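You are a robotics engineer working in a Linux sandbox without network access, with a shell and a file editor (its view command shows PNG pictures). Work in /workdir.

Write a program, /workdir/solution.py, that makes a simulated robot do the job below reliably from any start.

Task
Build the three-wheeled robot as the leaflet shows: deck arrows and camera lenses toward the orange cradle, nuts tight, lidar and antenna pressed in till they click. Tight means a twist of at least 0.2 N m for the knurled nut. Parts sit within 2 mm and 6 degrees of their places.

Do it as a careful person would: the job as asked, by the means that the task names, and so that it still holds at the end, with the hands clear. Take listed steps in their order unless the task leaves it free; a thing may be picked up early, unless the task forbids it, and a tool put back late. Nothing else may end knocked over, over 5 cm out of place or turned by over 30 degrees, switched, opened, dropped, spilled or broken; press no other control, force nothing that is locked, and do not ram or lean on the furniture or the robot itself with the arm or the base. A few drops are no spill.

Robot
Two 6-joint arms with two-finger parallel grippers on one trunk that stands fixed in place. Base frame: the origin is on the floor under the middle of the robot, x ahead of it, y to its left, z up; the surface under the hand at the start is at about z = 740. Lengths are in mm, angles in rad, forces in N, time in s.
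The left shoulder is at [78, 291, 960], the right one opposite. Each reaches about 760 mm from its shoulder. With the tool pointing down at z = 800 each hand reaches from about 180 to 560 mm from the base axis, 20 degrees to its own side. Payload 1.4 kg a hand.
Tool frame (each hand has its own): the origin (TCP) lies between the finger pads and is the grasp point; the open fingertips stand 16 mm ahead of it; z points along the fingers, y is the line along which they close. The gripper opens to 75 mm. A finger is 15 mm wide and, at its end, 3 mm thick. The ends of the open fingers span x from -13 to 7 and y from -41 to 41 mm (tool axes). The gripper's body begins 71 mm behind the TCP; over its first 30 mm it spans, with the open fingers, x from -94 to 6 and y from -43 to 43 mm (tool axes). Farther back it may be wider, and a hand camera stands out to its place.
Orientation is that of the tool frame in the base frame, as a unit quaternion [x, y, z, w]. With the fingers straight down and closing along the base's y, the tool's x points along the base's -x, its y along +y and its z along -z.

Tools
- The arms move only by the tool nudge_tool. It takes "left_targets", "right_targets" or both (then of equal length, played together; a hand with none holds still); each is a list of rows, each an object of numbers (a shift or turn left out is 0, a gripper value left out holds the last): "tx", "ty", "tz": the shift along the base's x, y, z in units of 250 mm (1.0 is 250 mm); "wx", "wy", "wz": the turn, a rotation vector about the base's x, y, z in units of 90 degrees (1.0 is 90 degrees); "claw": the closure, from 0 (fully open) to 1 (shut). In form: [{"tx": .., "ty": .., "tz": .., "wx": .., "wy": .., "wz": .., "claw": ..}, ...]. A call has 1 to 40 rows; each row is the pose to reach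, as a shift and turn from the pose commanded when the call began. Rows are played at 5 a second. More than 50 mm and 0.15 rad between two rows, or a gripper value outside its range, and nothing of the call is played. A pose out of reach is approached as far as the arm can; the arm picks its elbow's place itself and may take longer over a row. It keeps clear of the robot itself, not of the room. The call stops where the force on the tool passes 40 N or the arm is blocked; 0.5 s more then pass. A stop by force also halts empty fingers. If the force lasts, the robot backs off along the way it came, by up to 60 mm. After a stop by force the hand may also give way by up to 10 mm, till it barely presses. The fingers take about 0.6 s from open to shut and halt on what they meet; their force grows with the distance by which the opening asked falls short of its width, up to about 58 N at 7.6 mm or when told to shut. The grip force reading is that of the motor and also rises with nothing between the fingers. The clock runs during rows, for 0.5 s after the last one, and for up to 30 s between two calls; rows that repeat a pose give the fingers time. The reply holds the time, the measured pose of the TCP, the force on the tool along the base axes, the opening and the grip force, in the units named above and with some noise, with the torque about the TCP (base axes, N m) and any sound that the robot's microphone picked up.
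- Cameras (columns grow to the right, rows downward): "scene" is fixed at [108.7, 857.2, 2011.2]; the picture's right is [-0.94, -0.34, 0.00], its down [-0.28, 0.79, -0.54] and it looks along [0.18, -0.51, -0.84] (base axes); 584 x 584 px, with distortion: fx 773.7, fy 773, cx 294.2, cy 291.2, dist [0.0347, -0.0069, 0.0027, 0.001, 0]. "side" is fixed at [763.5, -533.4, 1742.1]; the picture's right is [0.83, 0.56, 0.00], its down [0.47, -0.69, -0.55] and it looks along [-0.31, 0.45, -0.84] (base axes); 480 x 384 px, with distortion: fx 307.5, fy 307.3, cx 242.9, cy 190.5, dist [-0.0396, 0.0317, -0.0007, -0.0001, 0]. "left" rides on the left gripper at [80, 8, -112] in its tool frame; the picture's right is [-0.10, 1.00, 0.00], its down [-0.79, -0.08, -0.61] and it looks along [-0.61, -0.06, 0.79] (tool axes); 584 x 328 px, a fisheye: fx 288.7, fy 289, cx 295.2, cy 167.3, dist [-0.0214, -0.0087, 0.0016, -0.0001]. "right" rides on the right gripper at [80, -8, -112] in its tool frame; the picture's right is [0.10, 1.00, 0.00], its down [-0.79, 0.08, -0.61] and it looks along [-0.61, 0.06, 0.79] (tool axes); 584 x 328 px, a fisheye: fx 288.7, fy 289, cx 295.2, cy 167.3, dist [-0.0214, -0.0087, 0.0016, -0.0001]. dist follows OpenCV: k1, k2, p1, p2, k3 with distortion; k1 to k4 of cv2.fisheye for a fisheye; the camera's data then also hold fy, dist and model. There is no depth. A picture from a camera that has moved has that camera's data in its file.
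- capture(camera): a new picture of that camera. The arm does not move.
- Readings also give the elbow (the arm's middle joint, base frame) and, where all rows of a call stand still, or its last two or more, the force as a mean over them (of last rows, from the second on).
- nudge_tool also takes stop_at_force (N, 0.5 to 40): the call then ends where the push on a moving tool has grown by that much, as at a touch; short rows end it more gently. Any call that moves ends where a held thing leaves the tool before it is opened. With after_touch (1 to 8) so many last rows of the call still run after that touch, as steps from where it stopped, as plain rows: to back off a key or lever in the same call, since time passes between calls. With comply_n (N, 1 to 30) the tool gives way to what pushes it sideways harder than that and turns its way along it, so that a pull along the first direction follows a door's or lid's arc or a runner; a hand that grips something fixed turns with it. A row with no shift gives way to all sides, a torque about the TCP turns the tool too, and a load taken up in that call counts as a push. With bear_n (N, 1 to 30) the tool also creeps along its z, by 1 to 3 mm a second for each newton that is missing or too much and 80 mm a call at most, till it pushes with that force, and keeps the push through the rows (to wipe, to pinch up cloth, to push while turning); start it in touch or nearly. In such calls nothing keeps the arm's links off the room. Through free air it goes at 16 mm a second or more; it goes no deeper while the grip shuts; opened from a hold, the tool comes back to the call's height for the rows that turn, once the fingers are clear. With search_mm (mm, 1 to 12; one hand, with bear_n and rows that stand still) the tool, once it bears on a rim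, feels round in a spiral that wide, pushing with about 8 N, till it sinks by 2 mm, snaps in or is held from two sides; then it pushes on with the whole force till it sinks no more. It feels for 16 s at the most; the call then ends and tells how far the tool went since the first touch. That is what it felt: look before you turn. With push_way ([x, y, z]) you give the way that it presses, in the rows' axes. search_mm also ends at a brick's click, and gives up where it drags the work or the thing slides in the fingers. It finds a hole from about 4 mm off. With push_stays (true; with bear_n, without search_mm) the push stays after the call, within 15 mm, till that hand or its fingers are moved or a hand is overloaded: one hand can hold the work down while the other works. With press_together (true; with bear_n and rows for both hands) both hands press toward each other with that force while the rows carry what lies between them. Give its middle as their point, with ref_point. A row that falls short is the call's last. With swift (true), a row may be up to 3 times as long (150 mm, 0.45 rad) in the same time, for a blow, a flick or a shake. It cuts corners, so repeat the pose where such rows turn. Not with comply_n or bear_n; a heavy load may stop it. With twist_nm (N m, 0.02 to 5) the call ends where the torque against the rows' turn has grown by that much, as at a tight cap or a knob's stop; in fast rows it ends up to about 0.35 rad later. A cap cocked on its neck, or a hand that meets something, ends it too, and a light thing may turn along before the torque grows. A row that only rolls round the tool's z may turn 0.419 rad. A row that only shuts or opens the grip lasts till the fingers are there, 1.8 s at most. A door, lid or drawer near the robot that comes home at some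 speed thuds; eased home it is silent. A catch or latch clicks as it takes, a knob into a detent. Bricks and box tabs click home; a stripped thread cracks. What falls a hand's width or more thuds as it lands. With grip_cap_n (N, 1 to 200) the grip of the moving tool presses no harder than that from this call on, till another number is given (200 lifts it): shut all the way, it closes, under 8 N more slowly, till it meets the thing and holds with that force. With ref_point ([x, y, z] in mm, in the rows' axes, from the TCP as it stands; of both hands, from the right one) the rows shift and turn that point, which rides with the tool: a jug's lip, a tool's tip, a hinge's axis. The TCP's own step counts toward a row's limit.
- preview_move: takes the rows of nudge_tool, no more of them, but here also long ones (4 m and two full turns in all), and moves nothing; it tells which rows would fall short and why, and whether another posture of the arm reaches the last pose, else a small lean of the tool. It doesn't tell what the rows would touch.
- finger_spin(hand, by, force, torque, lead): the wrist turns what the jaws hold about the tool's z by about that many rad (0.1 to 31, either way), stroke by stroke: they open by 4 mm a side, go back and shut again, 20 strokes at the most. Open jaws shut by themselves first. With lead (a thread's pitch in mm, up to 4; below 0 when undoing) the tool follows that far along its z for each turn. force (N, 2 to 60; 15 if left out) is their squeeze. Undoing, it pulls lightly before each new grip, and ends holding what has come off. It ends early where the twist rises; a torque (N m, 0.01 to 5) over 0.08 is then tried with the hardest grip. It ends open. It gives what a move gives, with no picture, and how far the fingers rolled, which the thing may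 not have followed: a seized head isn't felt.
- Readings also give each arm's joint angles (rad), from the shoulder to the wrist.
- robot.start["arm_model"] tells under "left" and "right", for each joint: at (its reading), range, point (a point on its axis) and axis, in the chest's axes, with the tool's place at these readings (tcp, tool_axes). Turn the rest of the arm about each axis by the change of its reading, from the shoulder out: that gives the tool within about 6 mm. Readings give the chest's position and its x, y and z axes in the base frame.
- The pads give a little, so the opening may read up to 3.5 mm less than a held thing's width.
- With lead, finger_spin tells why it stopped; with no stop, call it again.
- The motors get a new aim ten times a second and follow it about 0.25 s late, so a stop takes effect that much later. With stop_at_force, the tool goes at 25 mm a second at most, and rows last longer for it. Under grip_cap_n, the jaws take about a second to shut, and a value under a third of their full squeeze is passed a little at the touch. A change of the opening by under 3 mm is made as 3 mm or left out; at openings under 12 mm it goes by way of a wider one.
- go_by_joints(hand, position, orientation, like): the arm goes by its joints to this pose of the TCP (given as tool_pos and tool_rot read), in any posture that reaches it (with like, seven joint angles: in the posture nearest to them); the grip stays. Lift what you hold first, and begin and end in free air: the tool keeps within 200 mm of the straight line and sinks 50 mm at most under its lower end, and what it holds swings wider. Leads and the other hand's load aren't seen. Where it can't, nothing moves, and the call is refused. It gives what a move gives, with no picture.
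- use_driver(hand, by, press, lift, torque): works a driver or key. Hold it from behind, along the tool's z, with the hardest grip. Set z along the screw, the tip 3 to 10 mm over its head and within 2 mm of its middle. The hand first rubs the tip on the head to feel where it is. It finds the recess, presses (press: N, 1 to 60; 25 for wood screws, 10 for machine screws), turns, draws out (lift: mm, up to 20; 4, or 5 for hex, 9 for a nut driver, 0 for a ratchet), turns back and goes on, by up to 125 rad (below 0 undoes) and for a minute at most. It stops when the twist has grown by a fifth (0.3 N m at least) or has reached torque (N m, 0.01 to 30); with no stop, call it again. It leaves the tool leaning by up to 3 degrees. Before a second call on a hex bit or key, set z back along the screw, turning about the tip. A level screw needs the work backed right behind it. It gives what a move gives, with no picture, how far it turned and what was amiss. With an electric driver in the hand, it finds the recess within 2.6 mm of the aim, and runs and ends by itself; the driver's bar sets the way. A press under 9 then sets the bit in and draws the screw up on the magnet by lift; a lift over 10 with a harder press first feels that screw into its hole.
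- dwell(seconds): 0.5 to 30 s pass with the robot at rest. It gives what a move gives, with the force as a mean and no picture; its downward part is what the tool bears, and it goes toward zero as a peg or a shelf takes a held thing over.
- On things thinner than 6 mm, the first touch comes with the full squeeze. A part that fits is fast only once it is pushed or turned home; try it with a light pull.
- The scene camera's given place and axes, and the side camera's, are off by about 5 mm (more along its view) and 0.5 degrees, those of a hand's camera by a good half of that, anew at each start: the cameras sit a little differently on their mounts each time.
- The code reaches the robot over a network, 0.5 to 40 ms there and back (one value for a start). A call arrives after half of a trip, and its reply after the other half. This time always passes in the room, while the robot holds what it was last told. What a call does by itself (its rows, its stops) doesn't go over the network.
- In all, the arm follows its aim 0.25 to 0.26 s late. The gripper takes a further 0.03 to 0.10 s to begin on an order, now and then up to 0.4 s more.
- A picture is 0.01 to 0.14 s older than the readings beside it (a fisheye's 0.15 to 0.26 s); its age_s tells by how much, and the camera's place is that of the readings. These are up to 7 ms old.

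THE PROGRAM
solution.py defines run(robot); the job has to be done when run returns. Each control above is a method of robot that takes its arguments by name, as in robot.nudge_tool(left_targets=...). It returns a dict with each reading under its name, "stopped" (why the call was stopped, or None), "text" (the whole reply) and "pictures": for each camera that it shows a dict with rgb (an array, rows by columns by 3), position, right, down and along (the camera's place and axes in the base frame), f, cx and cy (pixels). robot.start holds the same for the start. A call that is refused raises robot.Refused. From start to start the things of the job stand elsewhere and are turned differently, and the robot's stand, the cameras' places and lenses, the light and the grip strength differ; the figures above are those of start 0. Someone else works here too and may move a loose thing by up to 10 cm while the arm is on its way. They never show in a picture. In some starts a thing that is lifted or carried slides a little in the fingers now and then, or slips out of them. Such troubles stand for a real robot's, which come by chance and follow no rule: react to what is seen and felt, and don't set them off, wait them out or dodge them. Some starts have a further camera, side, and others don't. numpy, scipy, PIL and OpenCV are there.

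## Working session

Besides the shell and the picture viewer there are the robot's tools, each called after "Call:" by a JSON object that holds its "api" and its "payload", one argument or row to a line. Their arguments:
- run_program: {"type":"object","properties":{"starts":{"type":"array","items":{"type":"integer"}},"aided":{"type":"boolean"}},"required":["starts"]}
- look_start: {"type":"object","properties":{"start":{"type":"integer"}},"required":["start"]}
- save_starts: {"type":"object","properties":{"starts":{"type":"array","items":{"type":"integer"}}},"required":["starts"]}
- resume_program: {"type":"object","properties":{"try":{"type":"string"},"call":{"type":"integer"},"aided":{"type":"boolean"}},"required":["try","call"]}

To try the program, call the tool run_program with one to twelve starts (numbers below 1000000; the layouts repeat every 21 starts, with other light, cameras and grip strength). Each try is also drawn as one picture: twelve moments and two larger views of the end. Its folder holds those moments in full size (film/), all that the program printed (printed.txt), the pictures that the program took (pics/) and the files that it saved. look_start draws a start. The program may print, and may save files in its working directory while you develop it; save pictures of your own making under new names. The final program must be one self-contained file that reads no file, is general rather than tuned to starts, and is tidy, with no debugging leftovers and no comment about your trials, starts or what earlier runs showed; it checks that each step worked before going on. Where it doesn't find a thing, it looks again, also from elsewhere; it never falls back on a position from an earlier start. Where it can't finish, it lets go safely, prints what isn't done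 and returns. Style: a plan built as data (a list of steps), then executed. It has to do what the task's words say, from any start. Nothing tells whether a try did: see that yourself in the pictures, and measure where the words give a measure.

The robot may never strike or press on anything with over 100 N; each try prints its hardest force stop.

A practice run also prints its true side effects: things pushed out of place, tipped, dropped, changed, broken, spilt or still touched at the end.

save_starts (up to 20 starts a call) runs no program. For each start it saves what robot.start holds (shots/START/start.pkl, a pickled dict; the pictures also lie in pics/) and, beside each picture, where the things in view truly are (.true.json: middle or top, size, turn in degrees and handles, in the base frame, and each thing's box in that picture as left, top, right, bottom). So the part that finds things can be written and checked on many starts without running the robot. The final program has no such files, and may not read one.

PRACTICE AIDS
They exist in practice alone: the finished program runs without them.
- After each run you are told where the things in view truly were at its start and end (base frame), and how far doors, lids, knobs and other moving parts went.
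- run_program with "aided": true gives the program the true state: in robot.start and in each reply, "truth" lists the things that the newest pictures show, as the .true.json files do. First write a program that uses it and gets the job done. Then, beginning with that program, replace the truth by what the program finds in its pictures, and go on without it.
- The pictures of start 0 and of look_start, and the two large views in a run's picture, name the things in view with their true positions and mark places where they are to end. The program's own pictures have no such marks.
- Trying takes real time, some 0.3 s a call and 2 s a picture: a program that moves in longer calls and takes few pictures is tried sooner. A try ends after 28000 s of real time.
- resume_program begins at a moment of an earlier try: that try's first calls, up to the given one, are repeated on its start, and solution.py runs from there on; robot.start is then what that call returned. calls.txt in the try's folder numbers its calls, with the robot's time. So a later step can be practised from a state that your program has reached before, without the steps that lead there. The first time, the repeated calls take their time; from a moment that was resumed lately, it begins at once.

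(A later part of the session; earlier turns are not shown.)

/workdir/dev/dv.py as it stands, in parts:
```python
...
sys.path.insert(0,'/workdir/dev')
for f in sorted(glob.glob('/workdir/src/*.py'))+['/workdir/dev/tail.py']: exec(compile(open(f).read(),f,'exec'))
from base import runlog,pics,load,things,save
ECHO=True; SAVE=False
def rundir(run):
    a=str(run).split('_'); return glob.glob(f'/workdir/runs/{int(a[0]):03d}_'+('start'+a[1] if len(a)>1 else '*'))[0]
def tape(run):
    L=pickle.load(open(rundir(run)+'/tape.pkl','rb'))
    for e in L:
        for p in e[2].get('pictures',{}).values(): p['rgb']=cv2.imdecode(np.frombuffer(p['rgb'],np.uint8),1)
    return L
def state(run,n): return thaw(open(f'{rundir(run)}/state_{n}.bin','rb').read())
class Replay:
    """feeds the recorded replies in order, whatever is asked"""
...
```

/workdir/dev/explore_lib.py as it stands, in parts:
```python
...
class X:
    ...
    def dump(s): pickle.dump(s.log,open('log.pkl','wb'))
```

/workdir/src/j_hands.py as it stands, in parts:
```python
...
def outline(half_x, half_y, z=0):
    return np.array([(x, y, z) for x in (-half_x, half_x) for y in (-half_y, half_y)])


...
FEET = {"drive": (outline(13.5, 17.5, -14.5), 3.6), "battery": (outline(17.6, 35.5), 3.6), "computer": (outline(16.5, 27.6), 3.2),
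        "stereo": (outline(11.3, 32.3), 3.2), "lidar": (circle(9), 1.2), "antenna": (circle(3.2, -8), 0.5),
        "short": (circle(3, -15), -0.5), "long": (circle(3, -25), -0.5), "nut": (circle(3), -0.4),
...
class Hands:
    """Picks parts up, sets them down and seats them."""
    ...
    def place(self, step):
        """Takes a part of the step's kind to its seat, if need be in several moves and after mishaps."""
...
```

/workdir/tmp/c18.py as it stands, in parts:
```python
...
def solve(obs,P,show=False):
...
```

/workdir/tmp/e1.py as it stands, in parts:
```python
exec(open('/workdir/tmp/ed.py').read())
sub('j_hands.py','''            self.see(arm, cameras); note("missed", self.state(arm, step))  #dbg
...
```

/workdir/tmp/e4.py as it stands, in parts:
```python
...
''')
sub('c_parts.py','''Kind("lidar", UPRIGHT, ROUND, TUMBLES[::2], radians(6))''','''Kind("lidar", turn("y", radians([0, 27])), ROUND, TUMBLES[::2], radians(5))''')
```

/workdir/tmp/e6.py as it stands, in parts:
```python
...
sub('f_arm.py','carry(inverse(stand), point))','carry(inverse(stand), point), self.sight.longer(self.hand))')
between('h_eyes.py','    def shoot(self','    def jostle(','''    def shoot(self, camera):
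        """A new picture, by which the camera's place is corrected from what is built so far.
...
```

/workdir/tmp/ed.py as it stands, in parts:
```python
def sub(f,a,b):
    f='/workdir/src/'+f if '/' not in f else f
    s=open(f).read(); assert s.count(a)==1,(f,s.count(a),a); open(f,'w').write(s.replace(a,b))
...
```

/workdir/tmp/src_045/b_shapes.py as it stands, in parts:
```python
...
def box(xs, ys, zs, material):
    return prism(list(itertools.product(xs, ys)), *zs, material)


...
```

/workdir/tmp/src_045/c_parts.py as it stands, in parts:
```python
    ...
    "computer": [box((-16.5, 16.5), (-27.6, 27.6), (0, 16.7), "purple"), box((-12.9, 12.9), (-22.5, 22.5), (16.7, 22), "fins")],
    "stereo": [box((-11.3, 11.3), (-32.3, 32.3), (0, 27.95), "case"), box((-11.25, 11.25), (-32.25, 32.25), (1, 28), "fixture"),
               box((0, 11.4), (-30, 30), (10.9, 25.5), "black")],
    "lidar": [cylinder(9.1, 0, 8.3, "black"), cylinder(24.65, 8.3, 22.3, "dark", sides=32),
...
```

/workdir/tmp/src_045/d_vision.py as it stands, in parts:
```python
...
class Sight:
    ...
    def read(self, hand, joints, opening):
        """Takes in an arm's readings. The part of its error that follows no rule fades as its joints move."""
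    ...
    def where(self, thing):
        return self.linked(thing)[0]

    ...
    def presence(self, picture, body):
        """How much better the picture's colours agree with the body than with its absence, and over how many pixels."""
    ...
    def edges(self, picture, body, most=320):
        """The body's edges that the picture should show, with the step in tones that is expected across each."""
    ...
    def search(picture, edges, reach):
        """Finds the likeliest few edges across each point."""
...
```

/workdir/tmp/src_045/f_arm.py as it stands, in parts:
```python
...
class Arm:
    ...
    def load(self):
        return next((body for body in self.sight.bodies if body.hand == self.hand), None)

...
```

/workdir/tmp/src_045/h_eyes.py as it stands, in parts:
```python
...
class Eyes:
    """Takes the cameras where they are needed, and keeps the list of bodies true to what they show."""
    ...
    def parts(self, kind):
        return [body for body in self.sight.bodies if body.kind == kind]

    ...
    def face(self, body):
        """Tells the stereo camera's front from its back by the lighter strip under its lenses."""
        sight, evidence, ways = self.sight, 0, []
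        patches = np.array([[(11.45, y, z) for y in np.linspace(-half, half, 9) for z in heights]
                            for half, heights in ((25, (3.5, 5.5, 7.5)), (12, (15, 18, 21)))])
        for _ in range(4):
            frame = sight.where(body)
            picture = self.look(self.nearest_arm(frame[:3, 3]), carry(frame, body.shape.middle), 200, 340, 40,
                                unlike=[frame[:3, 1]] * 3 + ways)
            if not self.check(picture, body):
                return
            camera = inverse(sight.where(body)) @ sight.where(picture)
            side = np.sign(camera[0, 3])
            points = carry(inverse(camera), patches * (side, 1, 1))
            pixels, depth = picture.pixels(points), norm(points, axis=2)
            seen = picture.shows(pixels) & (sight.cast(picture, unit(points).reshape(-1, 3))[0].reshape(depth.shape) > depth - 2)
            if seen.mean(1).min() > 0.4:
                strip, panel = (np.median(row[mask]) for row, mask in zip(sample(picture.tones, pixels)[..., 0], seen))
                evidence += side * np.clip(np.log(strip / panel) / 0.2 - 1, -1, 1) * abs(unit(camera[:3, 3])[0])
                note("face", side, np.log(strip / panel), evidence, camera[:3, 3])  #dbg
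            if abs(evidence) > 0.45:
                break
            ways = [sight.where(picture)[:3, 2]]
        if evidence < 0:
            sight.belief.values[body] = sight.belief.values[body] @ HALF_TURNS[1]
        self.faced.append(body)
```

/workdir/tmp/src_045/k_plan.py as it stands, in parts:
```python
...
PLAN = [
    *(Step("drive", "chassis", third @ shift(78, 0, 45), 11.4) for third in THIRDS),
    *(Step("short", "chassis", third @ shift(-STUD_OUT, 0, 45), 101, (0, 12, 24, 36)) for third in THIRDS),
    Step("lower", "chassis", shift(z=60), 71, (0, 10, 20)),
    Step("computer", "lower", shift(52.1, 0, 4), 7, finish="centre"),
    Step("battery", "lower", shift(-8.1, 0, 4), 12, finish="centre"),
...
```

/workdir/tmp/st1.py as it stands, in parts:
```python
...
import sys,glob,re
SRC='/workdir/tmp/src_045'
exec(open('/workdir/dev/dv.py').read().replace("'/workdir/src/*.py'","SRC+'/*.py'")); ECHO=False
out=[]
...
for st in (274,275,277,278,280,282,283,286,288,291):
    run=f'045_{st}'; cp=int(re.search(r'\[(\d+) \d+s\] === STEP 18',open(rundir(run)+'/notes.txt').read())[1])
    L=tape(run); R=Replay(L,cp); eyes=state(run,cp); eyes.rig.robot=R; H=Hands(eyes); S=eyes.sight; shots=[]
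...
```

View /workdir/tmp/a.png

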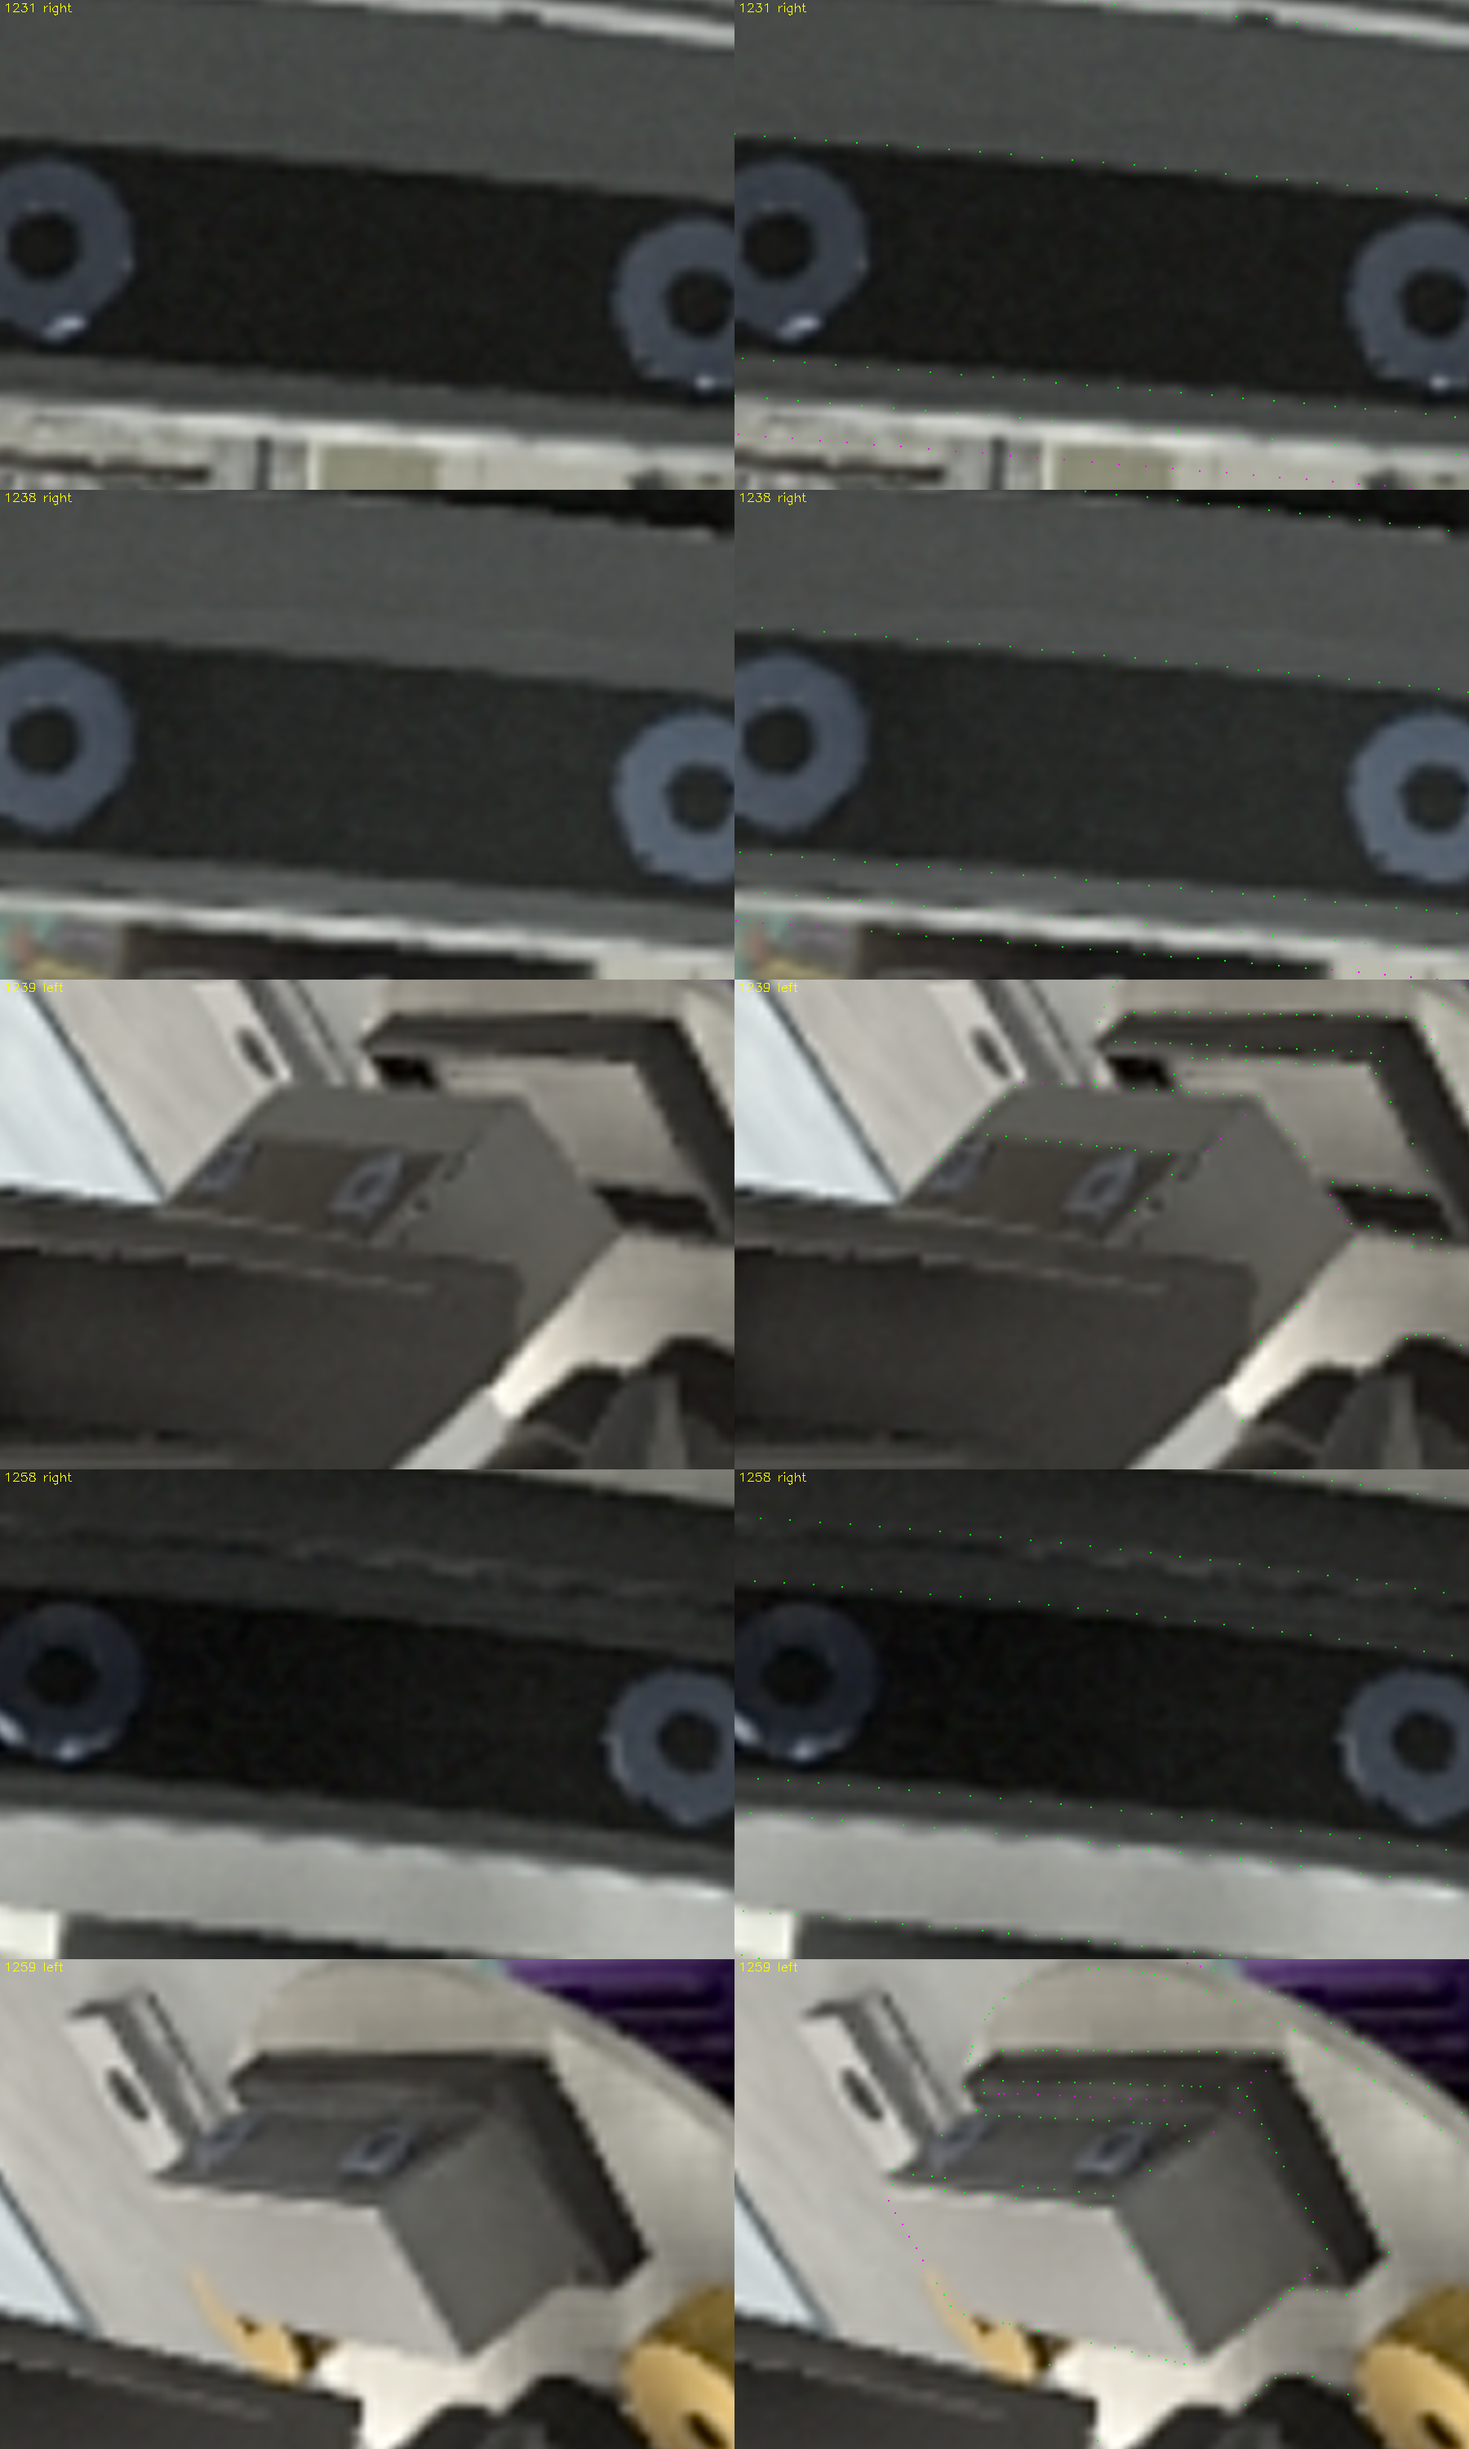

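```bash
cd /workdir && cat dev/tail.py | head -80; cat > tmp/st2.py <<'E'
"""st2.py START : replays the last step and fits the stereo camera's sizes to the two-camera pictures"""
import sys,glob,re
SRC='/workdir/tmp/src_045'
exec(open('/workdir/dev/dv.py').read().replace("'/workdir/src/*.py'","SRC+'/*.py'")); ECHO=False
st=sys.argv[1]
run=f'045_{st}'; cp=int(re.search(r'\[(\d+) \d+s\] === STEP 18',open(rundir(run)+'/notes.txt').read())[1])
L=tape(run)
for e in L[:cp]: e[2].pop('pictures',None)
R=Replay(L,cp); eyes=state(run,cp); eyes.rig.robot=R; H=Hands(eyes); S=eyes.sight
rows=[]
def measure(tag,n):
    b=eyes.parts('stereo')[0]; out=[]
    for p in eyes.album[-n:]:
        if S.presence(p,b)[1]<900: continue
        e=S.edges(p,b,900)
        if e is None: continue
        S.search(p,e,4)
        best=(e.scores/(1+(e.offsets/2.5)**2)).argmax(1); k=np.arange(len(best))
        off,sc=e.offsets[k,best],e.scores[k,best]
        F=S.where(b)
        out.append(dict(cam=p.camera,pts=b.shape.edge_points[e.index],grad=e.slopes[:,:3]@F[:3,:3],slopes=e.slopes,off=off,sc=sc,trust=e.trust))
    if out: rows.append((st,R.i,tag,out))
def wrap(f,tag):
    def g(self,*a,**kw):
        r=f(self,*a,**kw); measure(tag,max(len(a[-1]),1) if tag!='check' else 1); return r
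    return g
Hands.see=wrap(Hands.see,'see'); Hands.verify=wrap(Hands.verify,'verify'); Eyes.check=wrap(Eyes.check,'check')
try: H.place(PLAN[18])
except (Replay.End,AssertionError) as e: print('ended',repr(e)[:80])
print(st,R.i,len(rows)); pickle.dump(rows,open(f'/workdir/tmp/stereo_{st}.pkl','wb'))
E
for s in 274 275 277 278 280 282 286 288 291; do timeout 100 python tmp/st2.py $s; done
```

```text
# ======================================================================== dev tail
import pickle, time, traceback, io, base64, zlib, os
np.set_printoptions(precision=2, suppress=True, linewidth=220)
_T0 = time.time(); _NOTES = []; _TAPE = None
def _fmt(a):
    if isinstance(a, (float, np.floating)): return f"{a:.2f}"
    if isinstance(a, (list, tuple)): return "(" + " ".join(_fmt(b) for b in a) + ")"
    return str(a)
def note(*a):
    _NOTES.append(f"[{len(_TAPE.log) - 1 + _TAPE.base if _TAPE else 0} {time.time() - _T0:.0f}s] " + " ".join(_fmt(b) for b in a))
    if ECHO: print(_NOTES[-1])
ECHO = False; TIME_CAP = 5400; MAX_MISHAPS = 4
class Tape:
    def __init__(s, robot):
        s._r = robot; s.start = robot.start; s.Refused = robot.Refused; s.base = 0
        s.log = [("start", {}, s.slim(robot.start), 0)]; s.spent = 0
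    def slim(s, r):
        r = dict(r)
        if "pictures" in r:
            r["pictures"] = {c: {**p, "rgb": cv2.imencode(".png", np.asarray(p["rgb"]))[1].tobytes()} for c, p in r["pictures"].items()}
        return r
    def __getattr__(s, name):
        def call(**kw):
            t = time.time()
            if t - _T0 > TIME_CAP: raise SystemExit("time cap")
            try: r = getattr(s._r, name)(**kw)
            except s.Refused as e:
                s.log.append((name, kw, {"refused": str(e)}, time.time() - t)); note("REFUSED", name, e); raise
            s.log.append((name, kw, s.slim(r), time.time() - t)); s.spent += time.time() - t
            return r
        return call
class _P(pickle.Pickler):
    def persistent_id(s, o):
        if isinstance(o, type) and globals().get(o.__name__) is o and o.__module__ == Trouble.__module__: return ("g", o.__name__)
        if isinstance(o, Shape):
            for k, v in SHAPES.items():
                if v is o: return ("s", k)
        if isinstance(o, Tape) or _TAPE and o is _TAPE.Refused: return ("r", 0)
class _U(pickle.Unpickler):
    def persistent_load(s, i): return globals()[i[1]] if i[0] == "g" else SHAPES[i[1]] if i[0] == "s" else _TAPE
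def freeze(o):
    f = io.BytesIO(); _P(f).dump(o); return zlib.compress(f.getvalue(), 1)
def thaw(b):
    o = _U(io.BytesIO(zlib.decompress(b))).load()
    if isinstance(o, Eyes):
        for h in HANDS:
            if "BUILD_ERRORS" in globals() and (h, "length") not in o.sight.belief.values: o.sight.belief.put((h, "length"), np.zeros(6), BUILD_ERRORS["length"])
        o.rig.troubles = (Trouble, ValueError, LookupError) + ((_TAPE.Refused,) if _TAPE else ())
    return o
def checkpoint(o, name=""):
    if SAVE:
        n = len(_TAPE.log) - 1 + _TAPE.base
        open(f"state_{n}.bin", "wb").write(freeze(o)); note("checkpoint", name)
SAVE = True
_final_run = globals().get("run")
def run(robot):
    global _TAPE
    _TAPE = Tape(robot)
    try: dev_main(_TAPE)
    except BaseException:
        note(traceback.format_exc()); print(traceback.format_exc()[-300:])
    finally:
        pickle.dump(_TAPE.log, open("tape.pkl", "wb")); open("notes.txt", "w").write("\n".join(_NOTES) + "\n")
        print(f"calls {len(_TAPE.log) - 1} pics {sum(e[0] == 'capture' for e in _TAPE.log)} real {time.time() - _T0:.0f}s in calls {_TAPE.spent:.0f}s")
ended AssertionError((1177, 'nudge_tool', ['left_targets'], 'nudge_tool', ['right_targ
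278 1177 7
ended AssertionError((1164, 'dwell', ['seconds'], 'nudge_tool', ['right_targets']))
286 1164 1
ended AssertionError((1159, 'nudge_tool', ['right_targets'], 'dwell', ['seconds']))
291 1159 7Traceback (most recent call last):
  File "/workdir/tmp/st2.py", line 28, in <module>
    try: H.place(PLAN[18])
         ~~~~~~~^^^^^^^^^^
  File "/workdir/tmp/src_045/j_hands.py", line 594, in place
    if self.advance(step, clicks, min(mishaps, 3)):
       ~~~~~~~~~~~~^^^^^^^^^^^^^^^^^^^^^^^^^^^^^^^
  File "/workdir/tmp/src_045/j_hands.py", line 553, in advance
    self.verify(body, step, cameras, drop * (step.finish == "screw"))
    ~~~~~~~~~~~^^^^^^^^^^^^^^^^^^^^^^^^^^^^^^^^^^^^^^^^^^^^^^^^^^^^^^
  File "/workdir/tmp/st2.py", line 25, in g
    r=f(self,*a,**kw); measure(tag,max(len(a[-1]),1) if tag!='check' else 1); return r
                                       ~~~^^^^^^^
TypeError: object of type 'numpy.float64' has no len()
Traceback (most recent call last):
  File "/workdir/tmp/st2.py", line 28, in <module>
    try: H.place(PLAN[18])
         ~~~~~~~^^^^^^^^^^
  File "/workdir/tmp/src_045/j_hands.py", line 594, in place
    if self.advance(step, clicks, min(mishaps, 3)):
       ~~~~~~~~~~~~^^^^^^^^^^^^^^^^^^^^^^^^^^^^^^^
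  File "/workdir/tmp/src_045/j_hands.py", line 553, in advance
    self.verify(body, step, cameras, drop * (step.finish == "screw"))
    ~~~~~~~~~~~^^^^^^^^^^^^^^^^^^^^^^^^^^^^^^^^^^^^^^^^^^^^^^^^^^^^^^
  File "/workdir/tmp/st2.py", line 25, in g
    r=f(self,*a,**kw); measure(tag,max(len(a[-1]),1) if tag!='check' else 1); return r
                                       ~~~^^^^^^^
TypeError: object of type 'numpy.float64' has no len()
Traceback (most recent call last):
  File "/workdir/tmp/st2.py", line 28, in <module>
    try: H.place(PLAN[18])
         ~~~~~~~^^^^^^^^^^
  File "/workdir/tmp/src_045/j_hands.py", line 594, in place
    if self.advance(step, clicks, min(mishaps, 3)):
       ~~~~~~~~~~~~^^^^^^^^^^^^^^^^^^^^^^^^^^^^^^^
  File "/workdir/tmp/src_045/j_hands.py", line 553, in advance
    self.verify(body, step, cameras, drop * (step.finish == "screw"))
    ~~~~~~~~~~~^^^^^^^^^^^^^^^^^^^^^^^^^^^^^^^^^^^^^^^^^^^^^^^^^^^^^^
  File "/workdir/tmp/st2.py", line 25, in g
    r=f(self,*a,**kw); measure(tag,max(len(a[-1]),1) if tag!='check' else 1); return r
                                       ~~~^^^^^^^
TypeError: object of type 'numpy.float64' has no len()
Traceback (most recent call last):
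  File "/workdir/tmp/st2.py", line 28, in <module>
    try: H.place(PLAN[18])
         ~~~~~~~^^^^^^^^^^
  File "/workdir/tmp/src_045/j_hands.py", line 594, in place
    if self.advance(step, clicks, min(mishaps, 3)):
       ~~~~~~~~~~~~^^^^^^^^^^^^^^^^^^^^^^^^^^^^^^^
  File "/workdir/tmp/src_045/j_hands.py", line 553, in advance
    self.verify(body, step, cameras, drop * (step.finish == "screw"))
    ~~~~~~~~~~~^^^^^^^^^^^^^^^^^^^^^^^^^^^^^^^^^^^^^^^^^^^^^^^^^^^^^^
  File "/workdir/tmp/st2.py", line 25, in g
    r=f(self,*a,**kw); measure(tag,max(len(a[-1]),1) if tag!='check' else 1); return r
                                       ~~~^^^^^^^
TypeError: object of type 'numpy.float64' has no len()
Traceback (most recent call last):
  File "/workdir/tmp/st2.py", line 28, in <module>
    try: H.place(PLAN[18])
         ~~~~~~~^^^^^^^^^^
  File "/workdir/tmp/src_045/j_hands.py", line 594, in place
    if self.advance(step, clicks, min(mishaps, 3)):
       ~~~~~~~~~~~~^^^^^^^^^^^^^^^^^^^^^^^^^^^^^^^
  File "/workdir/tmp/src_045/j_hands.py", line 553, in advance
    self.verify(body, step, cameras, drop * (step.finish == "screw"))
    ~~~~~~~~~~~^^^^^^^^^^^^^^^^^^^^^^^^^^^^^^^^^^^^^^^^^^^^^^^^^^^^^^
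  File "/workdir/tmp/st2.py", line 25, in g
    r=f(self,*a,**kw); measure(tag,max(len(a[-1]),1) if tag!='check' else 1); return r
                                       ~~~^^^^^^^
TypeError: object of type 'numpy.float64' has no len()
Traceback (most recent call last):
  File "/workdir/tmp/st2.py", line 28, in <module>
    try: H.place(PLAN[18])
         ~~~~~~~^^^^^^^^^^
  File "/workdir/tmp/src_045/j_hands.py", line 594, in place
    if self.advance(step, clicks, min(mishaps, 3)):
       ~~~~~~~~~~~~^^^^^^^^^^^^^^^^^^^^^^^^^^^^^^^
  File "/workdir/tmp/src_045/j_hands.py", line 553, in advance
    self.verify(body, step, cameras, drop * (step.finish == "screw"))
    ~~~~~~~~~~~^^^^^^^^^^^^^^^^^^^^^^^^^^^^^^^^^^^^^^^^^^^^^^^^^^^^^^
  File "/workdir/tmp/st2.py", line 25, in g
    r=f(self,*a,**kw); measure(tag,max(len(a[-1]),1) if tag!='check' else 1); return r
                                       ~~~^^^^^^^
TypeError: object of type 'numpy.float64' has no len()
```

```bash
cd /workdir && sed -i "s/max(len(a\[-1\]),1) if tag!='check' else 1/1 if tag=='check' else max(len(a[1 if tag=='see' else 2]),1)/" tmp/st2.py && for s in 274 275 277 278 280 282 286 288 291; do timeout 100 python tmp/st2.py $s 2>&1 | tail -1; done; cat > tmp/st3.py <<'E'
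import pickle,glob,numpy as np
np.set_printoptions(precision=2,suppress=True,linewidth=200)
rows=sum((pickle.load(open(f,'rb')) for f in glob.glob('/workdir/tmp/stereo_*.pkl')),[])
# parameters: half x, half y, top, panel low, panel high, panel half y ; per picture pose (6, weak prior)
def feats(o):
    p,g=o['pts'],o['grad']; panel=(p[:,0]>11.35)
    A=np.zeros((len(p),6))
    A[:,0]=g[:,0]*np.sign(p[:,0])*(abs(p[:,0])>11.2)
    A[:,1]=g[:,1]*np.sign(p[:,1])*(abs(p[:,1])>32.2)
    A[:,2]=g[:,2]*(p[:,2]>27.9)
    A[:,3]=g[:,2]*panel*(p[:,2]<10.95)
    A[:,4]=g[:,2]*panel*(p[:,2]>25.45)
    A[:,5]=g[:,1]*np.sign(p[:,1])*panel*(abs(p[:,1])>29.95)
    return A
for sel in ('all','check','see','verify'):
  x=np.zeros(6); poses={}
  use=[r for r in rows if sel in('all',r[2])]
  for it in range(12):
    Hs=np.eye(6)*0.1; gs=-0.1*x
    for k,r in enumerate(use):
        A=np.vstack([feats(o) for o in r[3]]); B=np.vstack([o['slopes'] for o in r[3]]); y=np.concatenate([o['off'] for o in r[3]]); w0=np.concatenate([o['sc']*np.clip(o['trust']/2,.25,1) for o in r[3]])
        w0*=min(1,60/w0.sum())
        t=poses.get(k,np.zeros(6)); res=y-A@x-B@t; w=w0/(1+(res/1.0)**2)**2/0.45**2
        P=np.diag(1/np.array([1.5,1.5,1.5,.03,.03,.03])**2)+(B.T*w)@B
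        t=np.linalg.solve(P,(B.T*w)@(y-A@x)); poses[k]=t
        C=(A.T*w)@B; Hs+=(A.T*w)@A-C@np.linalg.solve(P,C.T); gs+=(A.T*w)@(y-A@x-B@t)
    x+=np.linalg.solve(Hs,gs)
  print(sel,len(use),x+[11.3,32.3,28,10.9,25.5,30],np.sqrt(np.diag(np.linalg.inv(Hs))))
E
python tmp/st3.py
```

```text
274 1399 13
275 1152 8
277 1078 8
278 1177 7
280 1251 8
282 1259 8
286 1164 1
288 1295 8
291 1159 7
all 68 [11.49 32.58 27.46 10.96 24.8  29.91] [0.02 0.03 0.05 0.05 0.05 0.05]
check 28 [11.47 32.37 28.11 11.69 25.39 29.68] [0.03 0.06 0.09 0.1  0.1  0.09]
see 34 [11.44 32.62 27.28 10.81 24.66 29.95] [0.03 0.03 0.05 0.05 0.06 0.07]
verify 6 [11.54 32.64 27.87 11.32 25.19 29.94] [0.06 0.06 0.58 0.59 0.59 0.13]
```

```bash
cd /workdir && rm tmp/stereo_*.pkl && python - <<'E'
exec(open('tmp/ed.py').read())
sub('c_parts.py','''    "stereo": [box((-11.3, 11.3), (-32.3, 32.3), (0, 27.95), "case"), box((-11.25, 11.25), (-32.25, 32.25), (1, 28), "fixture"),
               box((0, 11.4), (-30, 30), (10.9, 25.5), "black")],''',
'''    "stereo": [box((-11.5, 11.5), (-32.55, 32.55), (0, 27.55), "case"), box((-11.45, 11.45), (-32.5, 32.5), (1, 27.6), "fixture"),
               box((0, 11.6), (-30, 30), (11, 24.9), "black")],''')
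sub('h_eyes.py','(11.45, y, z)','(11.65, y, z)')
sub('j_hands.py','outline(11.3, 32.3)','outline(11.5, 32.5)')
E
cat src/f_arm.py src/g_space.py
```

```text
# ---------------------------------------------------------------- moving the arms

OPEN, SHUT = 75.0, 1.0
BEND = radians(14)  # The most by which the elbow follows in one row.
STIFFNESS = np.array([80.0, 80, 80, 10, 10, 10])
# How far the joints trail their aims: against their motion, then for each N m of load against their motion and at rest.
DRAG, LOADED_DRAG, DROOP = radians([(0.36, 0.29, 0.2, 0.78, 0.78, 0.78), (0, 0.14, 0.18, 0.55, 1.1, 0), (0, -0.03, -0.05, -0.27, -0.86, 0)])
SCATTER = radians([0.06, 0.15, 0.12, 0.15, 0.12, 0.12])


class Trouble(Exception):
    """Something did not go as meant; the step may be tried again."""


def backed(tools, distance):
    """The tool poses drawn back as nearly straight up as the open fingers can without sweeping sideways."""
    closing = tools[..., :3, 1]
    return pose(at=distance * unit(UP - closing * closing[..., 2:])) @ tools


class Friction:
    """Learns how far an arm's joints trail their aims: a factor on each one's drag and droop, and the weight in the hand."""

    def __init__(self, hand):
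        self.hand, self.factors, self.cov = hand, np.r_[np.ones(12), 0], np.diag(np.repeat([0.15, 0.5, 0], [6, 6, 1]) ** 2)

    def terms(self, joints, ways):
        load, lift = gravity_load(self.hand, joints), jacobian(self.hand, joints, tool_at(self.hand, joints)[:3, 3])[2]
        return np.c_[np.diag(ways * (DRAG + LOADED_DRAG * abs(load))), np.diag(DROOP * load), lift / 1000 / STIFFNESS]

    def lag(self, joints, ways=0):
        return self.terms(joints, ways) @ self.factors

    def weigh(self, weight):
        self.factors[-1], self.cov[-1], self.cov[:, -1] = weight, 0, 0
        self.cov[-1, -1] = (0.5 * weight) ** 2

    def learn(self, joints, ways, lag):
        """Takes in the lags after a slow move. Folding or stretching the arm hardly moves the tool, and is followed loosely."""
        moved, folding = ways != 0, radians([0, 0.35, -0.8, 0.65, 0, 0])
        terms, noise = self.terms(joints, ways)[moved], (np.diag(1.7 * SCATTER) ** 2 + np.outer(folding, folding))[moved][:, moved]
        surprise = np.clip(lag[moved] - terms @ self.factors, -0.025, 0.025)
        gain = self.cov @ terms.T @ np.linalg.inv(terms @ self.cov @ terms.T + noise)
        self.factors += gain @ surprise
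        self.cov += np.diag(np.repeat([0.015, 0.05, 0], [6, 6, 1]) ** 2) - gain @ terms @ self.cov


class Arm:
    """Drives one arm by its joints. Friction makes each joint trail its aim, so the aim leads by what was learnt of that."""

    def __init__(self, rig, hand):
        self.rig, self.sight, self.hand = rig, rig.sight, hand
        self.aim, self.friction, self.stopped = self.reading, Friction(hand), False

    @property
    def reading(self):
        return self.sight.postures[self.hand].joints

    @property
    def joints(self):
        return self.sight.joints(self.hand)

    @property
    def tool(self):
        return self.sight.tool(self.hand)

    @property
    def opening(self):
        return self.sight.openings[self.hand]

    @property
    def load(self):
        return next((body for body in self.sight.bodies if body.hand == self.hand), None)

    def joints_for(self, tools):
        return joints_for(self.hand, inverse(self.sight.stand(self.hand)) @ tools, self.sight.longer(self.hand))

    def tool_at(self, joints):
        return self.sight.stand(self.hand) @ tool_at(self.hand, joints, self.sight.longer(self.hand))

    def jacobian(self, point):
        stand = self.sight.stand(self.hand)
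        return twist_axes(stand) @ jacobian(self.hand, self.joints, carry(inverse(stand), point), self.sight.longer(self.hand))

    def give(self, point):
        """How far the aims have to lead for each newton with which this point is to push down."""
        return -self.jacobian(point)[2] / 1000 / STIFFNESS

    def outward(self, point):
        return unit((point - arm_base(self.hand)) * (1, 1, 0))

    def room(self, joints):
        """How far each joint is from its limits, the elbow also from full stretch."""
        read = joints - self.sight.belief.values[self.hand, "zero"]
        room = np.minimum(np.minimum(read, joints) - JOINT_LOW, JOINT_HIGH - np.maximum(read, joints))
        room[..., 2] = np.minimum(room[..., 2], read[..., 2] - 0.42)
        return room

    def strain(self, joints):
        """A cost for postures near the joints' limits or at full stretch; infinite beyond."""
        room = self.room(joints)
        cost = (np.maximum(0.3 - room, 0) ** 2).sum(-1) * 15
        return np.where((room > 0.07).all(-1), cost, np.inf)

    def balls(self, joints, opening=None, loaded=True):
        """The balls of hand, load and arm at these postures."""
        local = hand_balls(self.hand, self.opening if opening is None else opening)
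        if loaded and self.load:
            skin = carry(self.sight.belief.values[self.load], self.load.shape.skin[:int(20 + 2 * self.load.shape.radius)])
            local = np.vstack([local, np.c_[skin, np.full(len(skin), 3)]])
        links = link_balls(self.hand, joints)
        links[..., :3] = carry(self.sight.stand(self.hand), links[..., :3])
        return np.concatenate([placed(self.tool_at(joints), local), links], -2)

    def play(self, rows, openings, **options):
        """Plays rows of aims, and the openings that are given by row. A stop puts the aims of both arms where these are."""
        rows = np.clip(rows, np.maximum(JOINT_LOW + 0.01, (-9, -9, 0.33, -9, -9, -9)), JOINT_HIGH - 0.01)
        for first in range(0, len(rows), 40):
            start, targets = tool_at(self.hand, self.aim), []
            for row, self.aim in enumerate(rows[first:first + 40], first):
                twist = twist_between(start, tool_at(self.hand, self.aim)) / np.repeat([250, np.pi / 2], 3)
                targets.append(dict(zip(("tx", "ty", "tz", "wx", "wy", "wz"), twist.tolist())))
                if openings.get(row) is not None:
                    targets[-1]["claw"] = float(np.clip(1 - openings[row] / OPEN, 0, 1))
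            reply = self.rig.take_in(self.rig.robot.nudge_tool(**{self.hand + "_targets": targets}, **options))
            short = [key for key in reply if "out of reach" in key]
            if reply["stopped"] or short:
                trailing = 0 if reply["stopped"] else self.sight.postures[self.hand].factors[self.hand, "play"]
                other = self.rig.other(self)
                self.aim, self.stopped = self.reading + self.friction.lag(self.joints, trailing), True
                other.aim, other.stopped = other.reading if reply["stopped"] else other.aim, True
                raise Trouble(f"the {self.hand} arm was stopped: {reply['stopped'] or short[0]}")

    def send(self, aims, pace=47, opening=None):
        """Plays these aims, with as many rows between them as the pace (mm a row) asks for. The fingers move from half way on."""
        rows, last = [], self.aim
        for aim in aims:
            tools = tool_at(self.hand, np.linspace(last, aim, 9))
            speed = 8 * norm([twist_between(a, b).reshape(2, 3) for a, b in zip(tools, tools[1:])], axis=2).max(0)
            count = int(max(speed[0] / pace, speed[1] / min(0.14, pace / 150), abs(aim - last)[2] / BEND)) + 1
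            rows += list(np.linspace(last, aim, count + 1)[1:])
            last = aim
        rows += [last] * (pace > 20)
        self.play(rows, {max(len(rows) - 2, 0) // 2: opening})

    def lead(self, path):
        """Aims that take the true joints along the path, and the way that each joint goes last."""
        play = self.sight.postures[self.hand].factors[self.hand, "play"]
        last, lag, ways, aims = self.joints, self.aim - self.reading, np.zeros(6), []
        for goal in path:
            moving = abs(goal - last) > 2e-4
            ways, play = (np.where(moving, np.sign(goal - last), old) for old in (ways, play))
            wanted = np.where(moving, self.friction.lag(goal, ways), lag)
            if not aims:
                turning = np.where(moving, self.friction.lag(last, ways), lag) - lag
                aims += [self.aim + 0.85 * turning] * bool((abs(turning) > 0.007).any())
            aims.append(goal - self.sight.joint_error(self.sight.factors(self.hand, goal, play)) + wanted)
            last, lag = goal, wanted
        return aims, ways

    def follow(self, path, pace=47, touching=False, opening=None, push=0):
        """Moves the true joints along the path; slowly in free air, this also teaches how much they trail."""
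        before, (aims, ways) = self.reading, self.lead(path)
        self.send(np.array(aims + aims[-1:]) + push, pace, opening)
        if pace <= 20 and not touching:
            self.friction.learn(self.joints, ways * ((self.reading - before) * ways > 0.002), self.aim - self.reading)

    def swing(self, path, opening):
        """Sets the fingers and goes on from the path's first posture at one a row. It aims wide of the bends, which the arm cuts."""
        aims = self.lead([*(path[1:-1] - 0.55 * np.diff(path, 2, axis=0)), path[-1]])[0]
        self.play([*aims, aims[-1]], {0: opening}, swift=True)

    def line(self, goal, step=12):
        """Joint angles along the straight way to this pose of the tool."""
        start = self.tool
        twist = twist_between(start, goal)
        count = int(max(norm(twist[:3]) / step, norm(twist[3:]) / 0.1)) + 1
        path = self.joints_for(np.array([twisted(start, twist * (k + 1) / count) for k in range(count)]))
        if not np.isfinite(path).all():
            raise Trouble(f"the {self.hand} arm does not reach that far")
        return path

    def rise(self, height, pace=20):
        """Draws the hand back by this much, or as far as it reaches."""
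        path = self.joints_for((shift(z=np.linspace(0, height, 8)[1:]) @ self.tool) if self.load
                               else np.array([backed(self.tool, part * height / 7) for part in range(1, 8)]))
        reached = (self.room(path) > 0.03).all(1)
        self.follow(path[reached] if reached.all() else [*path[reached], self.joints - (0, height / 500, 0, 0, 0, 0)], pace)

    def settle(self, goal, weights, tries, touching=False, usable=range(6)):
        """Brings the tool so near the goal that the weighted twist is under 1, moving as few joints as will do."""
        for _ in range(tries):
            miss = weights @ twist_between(self.tool, goal)
            if norm(miss) < 1:
                return True
            slopes = weights @ self.jacobian(self.tool[:3, 3])
            choices = []
            for chosen in (list(chosen) for count in range(len(usable)) for chosen in itertools.combinations(usable, count + 1)):
                step, part = np.zeros(6), slopes[:, chosen]
                step[chosen] = np.linalg.solve(part.T @ part + 30 * np.eye(len(chosen)), part.T @ miss)
                choices.append((norm(miss - slopes @ step) ** 2 + norm(part * SCATTER[chosen]) ** 2, step))
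            self.follow([self.joints + min(choices, key=lambda choice: choice[0])[1]], 10, touching)
        return norm(weights @ twist_between(self.tool, goal)) < 1

    def relax(self):
        """Puts each aim in the middle of its joint's dead band, so that the hand stays put when it lets go."""
        self.send([self.reading + self.friction.lag(self.joints)], pace=15)

    def reset(self):
        """Makes the aim known again after a stop, by sending the arm to where it is."""
        if self.stopped:
            reply, aim = self.rig.reply, self.reading
            with suppress(self.rig.robot.Refused):
                self.rig.take_in(self.rig.robot.go_by_joints(hand=self.hand, position=list(reply[self.hand + "_tool_pos"]),
                                                             orientation=list(reply[self.hand + "_tool_rot"]),
                                                             like=list(reply[self.hand + "_joint angles"])))
                self.aim, self.stopped = aim, False

    def grip(self, opening):
        self.play([self.aim] * 2, {0: opening})


class Rig:
    """The robot: its readings, its cameras and its two arms."""

    def __init__(self, robot):
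        self.robot, self.sight, self.clicks, self.floor = robot, Sight(), 0, BENCH + 140
        self.troubles = Trouble, robot.Refused, ValueError, LookupError
        self.take_in(robot.start)
        self.arms = {hand: Arm(self, hand) for hand in HANDS}
        self.fixed_cameras = [camera for camera in ("scene", "side") if camera in robot.start["pictures"]]

    def take_in(self, reply):
        """Reads the joints, made finer by the tool's pose, which is rounded less."""
        for hand in HANDS:
            read, side = reply[hand + "_joint angles"], SIDE[hand]
            joints = np.array([side * read[0], read[1], read[3], read[4], side * (read[5] - np.pi / 2), side * read[6]])
            tool = pose(Rotation.from_quat(reply[hand + "_tool_rot"]).as_matrix(), reply[hand + "_tool_pos"])
            weights = 1 / np.repeat([0.14, 0.001], 3)
            slopes = jacobian(hand, joints, tool[:3, 3]) * weights[:, None]
            miss = twist_between(tool_at(hand, joints), tool) * weights
            joints += np.linalg.solve(slopes.T @ slopes + np.eye(6) / 0.0004 ** 2, slopes.T @ miss)
            self.sight.read(hand, joints, reply[hand + "_gripper_width"])
        self.reply, self.still = reply, False
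        self.clicks += "snap" in reply["text"] or "click" in reply["text"]
        if (extra := [line for line in reply["text"].split("\n") if not line.startswith(("left_", "right_", "chest", "t:", "stops so far", "left joints", "right joints"))]): note("TEXT", extra)  #dbg
        return reply

    def rest(self):
        """Lets the joints come to rest."""
        if not self.still:
            self.take_in(self.robot.dwell(seconds=0.5))
            self.still = True

    def capture(self, camera):
        self.rest()
        return self.sight.take(camera, self.robot.capture(camera=camera)["pictures"][camera])

    def other(self, arm):
        return next(other for other in self.arms.values() if other is not arm)


# ---------------------------------------------------------------- room to move

FAR = 45.0
PARKED = {hand: np.array([-0.45 * SIDE[hand], -0.15, 1.75, 1.2, 0, 0]) for hand in HANDS}


class Space:
    """What one arm must keep clear of: the bench, the bodies that it does not hold, and further balls."""

    def __init__(self, arm, skip=(), balls=np.zeros((0, 4))):
        self.arm, self.balls, self.things = arm, balls, []
        for body in arm.sight.bodies:
            if body.hand != arm.hand and body not in skip:
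                frame = arm.sight.where(body)
                corners = carry(frame, body.shape.corners)
                self.things.append((body.shape, inverse(frame), corners.min(0) - FAR, corners.max(0) + FAR))

    @classmethod
    def beside(cls, arm, postures=None, skip=()):
        """The space that the other arm leaves, where it is and where it is going to be."""
        other = arm.rig.other(arm)
        balls = other.balls(np.array([other.joints, *([] if postures is None else postures)]), loaded=False)
        coarse = np.concatenate([balls[:, :-11:9], balls[:, -11:]], 1)
        return cls(arm, skip, coarse.reshape(-1, 4) + (0, 0, 0, 14 if postures is None else 32))

    def gaps(self, balls, floor=None):
        """How far each ball is from everything, up to FAR."""
        flat = balls.reshape(-1, 4).astype(np.float32)
        middles, radii = flat[:, :3], flat[:, 3]
        gaps = np.minimum(middles[:, 2] - radii - (floor or self.arm.rig.floor), FAR)
        lows, highs = (middles - radii[:, None]).T.copy(), (middles + radii[:, None]).T.copy()
        lowest, highest = lows.min(1), highs.max(1)

        def within(low, high):
            if (lowest > high).any() or (highest < low).any():
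                return []
            return np.flatnonzero(((highs > low[:, None]) & (lows < high[:, None])).all(0))

        for shape, back, low, high in self.things:
            near = within(low, high)
            if len(near):
                gaps[near] = np.minimum(gaps[near], shape.distance(carry(back, middles[near])) - radii[near])
        if len(self.balls):
            reach = self.balls[:, 3:] + FAR
            near = within((self.balls[:, :3] - reach).min(0), (self.balls[:, :3] + reach).max(0))
            if len(near):
                apart = (cdist(middles[near], self.balls[:, :3]) - self.balls[:, 3]).min(1)
                gaps[near] = np.minimum(gaps[near], apart - radii[near])
        return gaps.reshape(balls.shape[:-1])

    def clearance(self, postures, opening=None, loaded=True):
        """The least gap at each posture. The robot guards its trunk by the aims that it is given, so these keep off it too."""
        arm = self.arm
        gaps = self.gaps(arm.balls(postures, opening, loaded)).min(-1)
        aimed = tool_at(arm.hand, postures + arm.reading - arm.joints)
        near = aimed[:, 0, 3] < 350
        if near.any():
            balls = placed(aimed[near], hand_balls(arm.hand, arm.opening if opening is None else opening)[::-3])
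            trunk = SHAPES["trunk"].distance(balls[..., :3].reshape(-1, 3)).reshape(len(balls), -1) - balls[..., 3]
            gaps[near] = np.minimum(gaps[near], trunk.min(1) - 12)
        return gaps

    def route(self, goal, opening=None, wanted=22):
        """Joint angles from here to the goal, straight or by way of higher postures."""
        arm, random = self.arm, self.arm.sight.random
        start = arm.joints
        ends = self.clearance(np.array([start, goal]), opening)

        def raised(joints, height):
            higher = arm.joints_for(shift(z=height) @ arm.tool_at(joints))
            return higher if np.isfinite(arm.strain(higher)) else joints - (0, height / 450, 0, 0, 0, 0)

        def drawn_in(joints, share):
            return joints + share * (np.r_[joints[0], PARKED[arm.hand][1:4], joints[4:]] - joints)

        ways = [[], *([raised(start, a), raised(goal, b)] for a, b in
                      ((50, 50), (100, 50), (50, 100), (100, 100), (160, 100), (100, 160), (160, 160), (220, 220)))]
        ways += [[raised(start, height), drawn_in(start, share), drawn_in(goal, share), raised(goal, height)]
                 for share in (0.6, 1) for height in (50, 120)]
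        ways += [[start + (aside, -0.1, 0, 0, 0, 0), drawn_in(start, 0.7) + (aside, 0, 0, 0, 0, 0), raised(goal, 100)] for aside in (-0.25, 0.25)]
        ways += [[raised(start, random.uniform(0, 120)), drawn_in((start + goal) / 2, random.random()) + random.normal(0, 0.3, 6),
                  raised(goal, random.uniform(0, 120))] for _ in range(25)]
        best, best_lack = None, np.inf
        for way in ways:
            if way and not np.isfinite(arm.strain(np.array(way))[1:-1]).all():
                continue
            corners = np.array([start, *way, goal])
            counts = (abs(np.diff(corners, axis=0)) @ (550, 550, 400, 250, 170, 110) / 25).astype(int) + 1
            path = np.vstack([np.linspace(a, b, n + 1)[1:] for a, b, n in zip(corners, corners[1:], counts)])
            places = arm.tool_at(np.vstack([start, path]))[:, :3, 3]
            run = np.cumsum(norm(np.diff(places, axis=0), axis=1))
            needed = np.minimum(wanted, np.minimum(ends[0] + 0.25 * run, ends[1] + 0.25 * (run[-1] - run)) - 2)
            lack = (needed - self.clearance(path, opening)).max()
            if lack < best_lack:
                best, best_lack = corners[1:], lack
            if lack <= 0:
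                break
        if best_lack > 0.45 * wanted:
            raise Trouble(f"the {arm.hand} arm finds no way")
        return best

    def viewpoint(self, target, near, far, slope, unlike=(), roll=None, wanted=24):
        """A posture whose camera sees the target from about this slope, and from another side than these directions."""
        arm, count = self.arm, 4000
        low, high = np.array([(-25, -25, -45, -100, 19, -16), (25, 62, 45, 100, 29, 16)])
        heading, tilt, side, rolled, up, across = radians(arm.sight.random.uniform(low, high, (count, 6))).T
        heading += np.arctan2(*(target - arm_base(arm.hand))[1::-1])
        tools = turn("z", heading) @ turn("y", np.pi - tilt) @ turn("x", side) @ turn("z", rolled)
        ways = (tools @ turn("y", -up) @ turn("x", across))[:, :3, 2]
        distance = arm.sight.random.uniform(near, far, count)
        tools[:, :3, 3] = target - ways * distance[:, None] - tools[:, :3, :3] @ (80, -8 * SIDE[arm.hand], -112)
        postures = arm.joints_for(tools)
        cost = (arm.strain(postures) + distance / 120 + 0.2 * norm(postures - arm.joints, axis=1)
                + ((np.arcsin(-ways[:, 2]) - radians(slope)) / 0.35) ** 2)
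        cost += sum(3 * (ways @ other) ** 2 for other in unlike) + (0 if roll is None else 4 * (postures[:, 5] - roll) ** 2)
        order, best, least = np.argsort(cost)[:np.isfinite(cost).sum()], None, np.inf
        for first in range(0, min(len(order), 1200), 60):
            chunk = order[first:first + 60]
            if cost[chunk[0]] > least:
                break
            lines = target - ways[chunk, None] * np.linspace(45, distance[chunk], 14).T[..., None]
            hidden = self.gaps(np.concatenate([lines, np.full(lines.shape[:2] + (1,), 6)], -1), BENCH).min(1) < 0
            total = np.where(self.clearance(postures[chunk]) > wanted, cost[chunk] + 4 * hidden, np.inf)
            if total.min() < least:
                best, least = chunk[total.argmin()], total.min()
        if best is None:
            raise Trouble(f"the {arm.hand} hand finds no place to look from")
        return postures[best]


def park(arm):
    arm.reset()
    if abs(arm.joints - PARKED[arm.hand]).max() > 0.1:
        arm.follow(Space.beside(arm).route(PARKED[arm.hand]))


def travel(arm, goal, opening=None):
    """Takes the arm to this posture; the other one makes way if need be."""
    if not np.isfinite(goal).all():
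        raise Trouble(f"the {arm.hand} arm does not reach that far")
    arm.reset()
    other, path, widest = arm.rig.other(arm), None, max(arm.opening, opening or 0)
    if Space.beside(other, goal[None]).clearance(other.joints[None])[0] > 20:
        with suppress(Trouble):
            path = Space.beside(arm).route(goal, widest)
    if path is None:
        park(other)
        path = Space.beside(arm).route(goal, widest)
    arm.follow(path, opening=opening)
```

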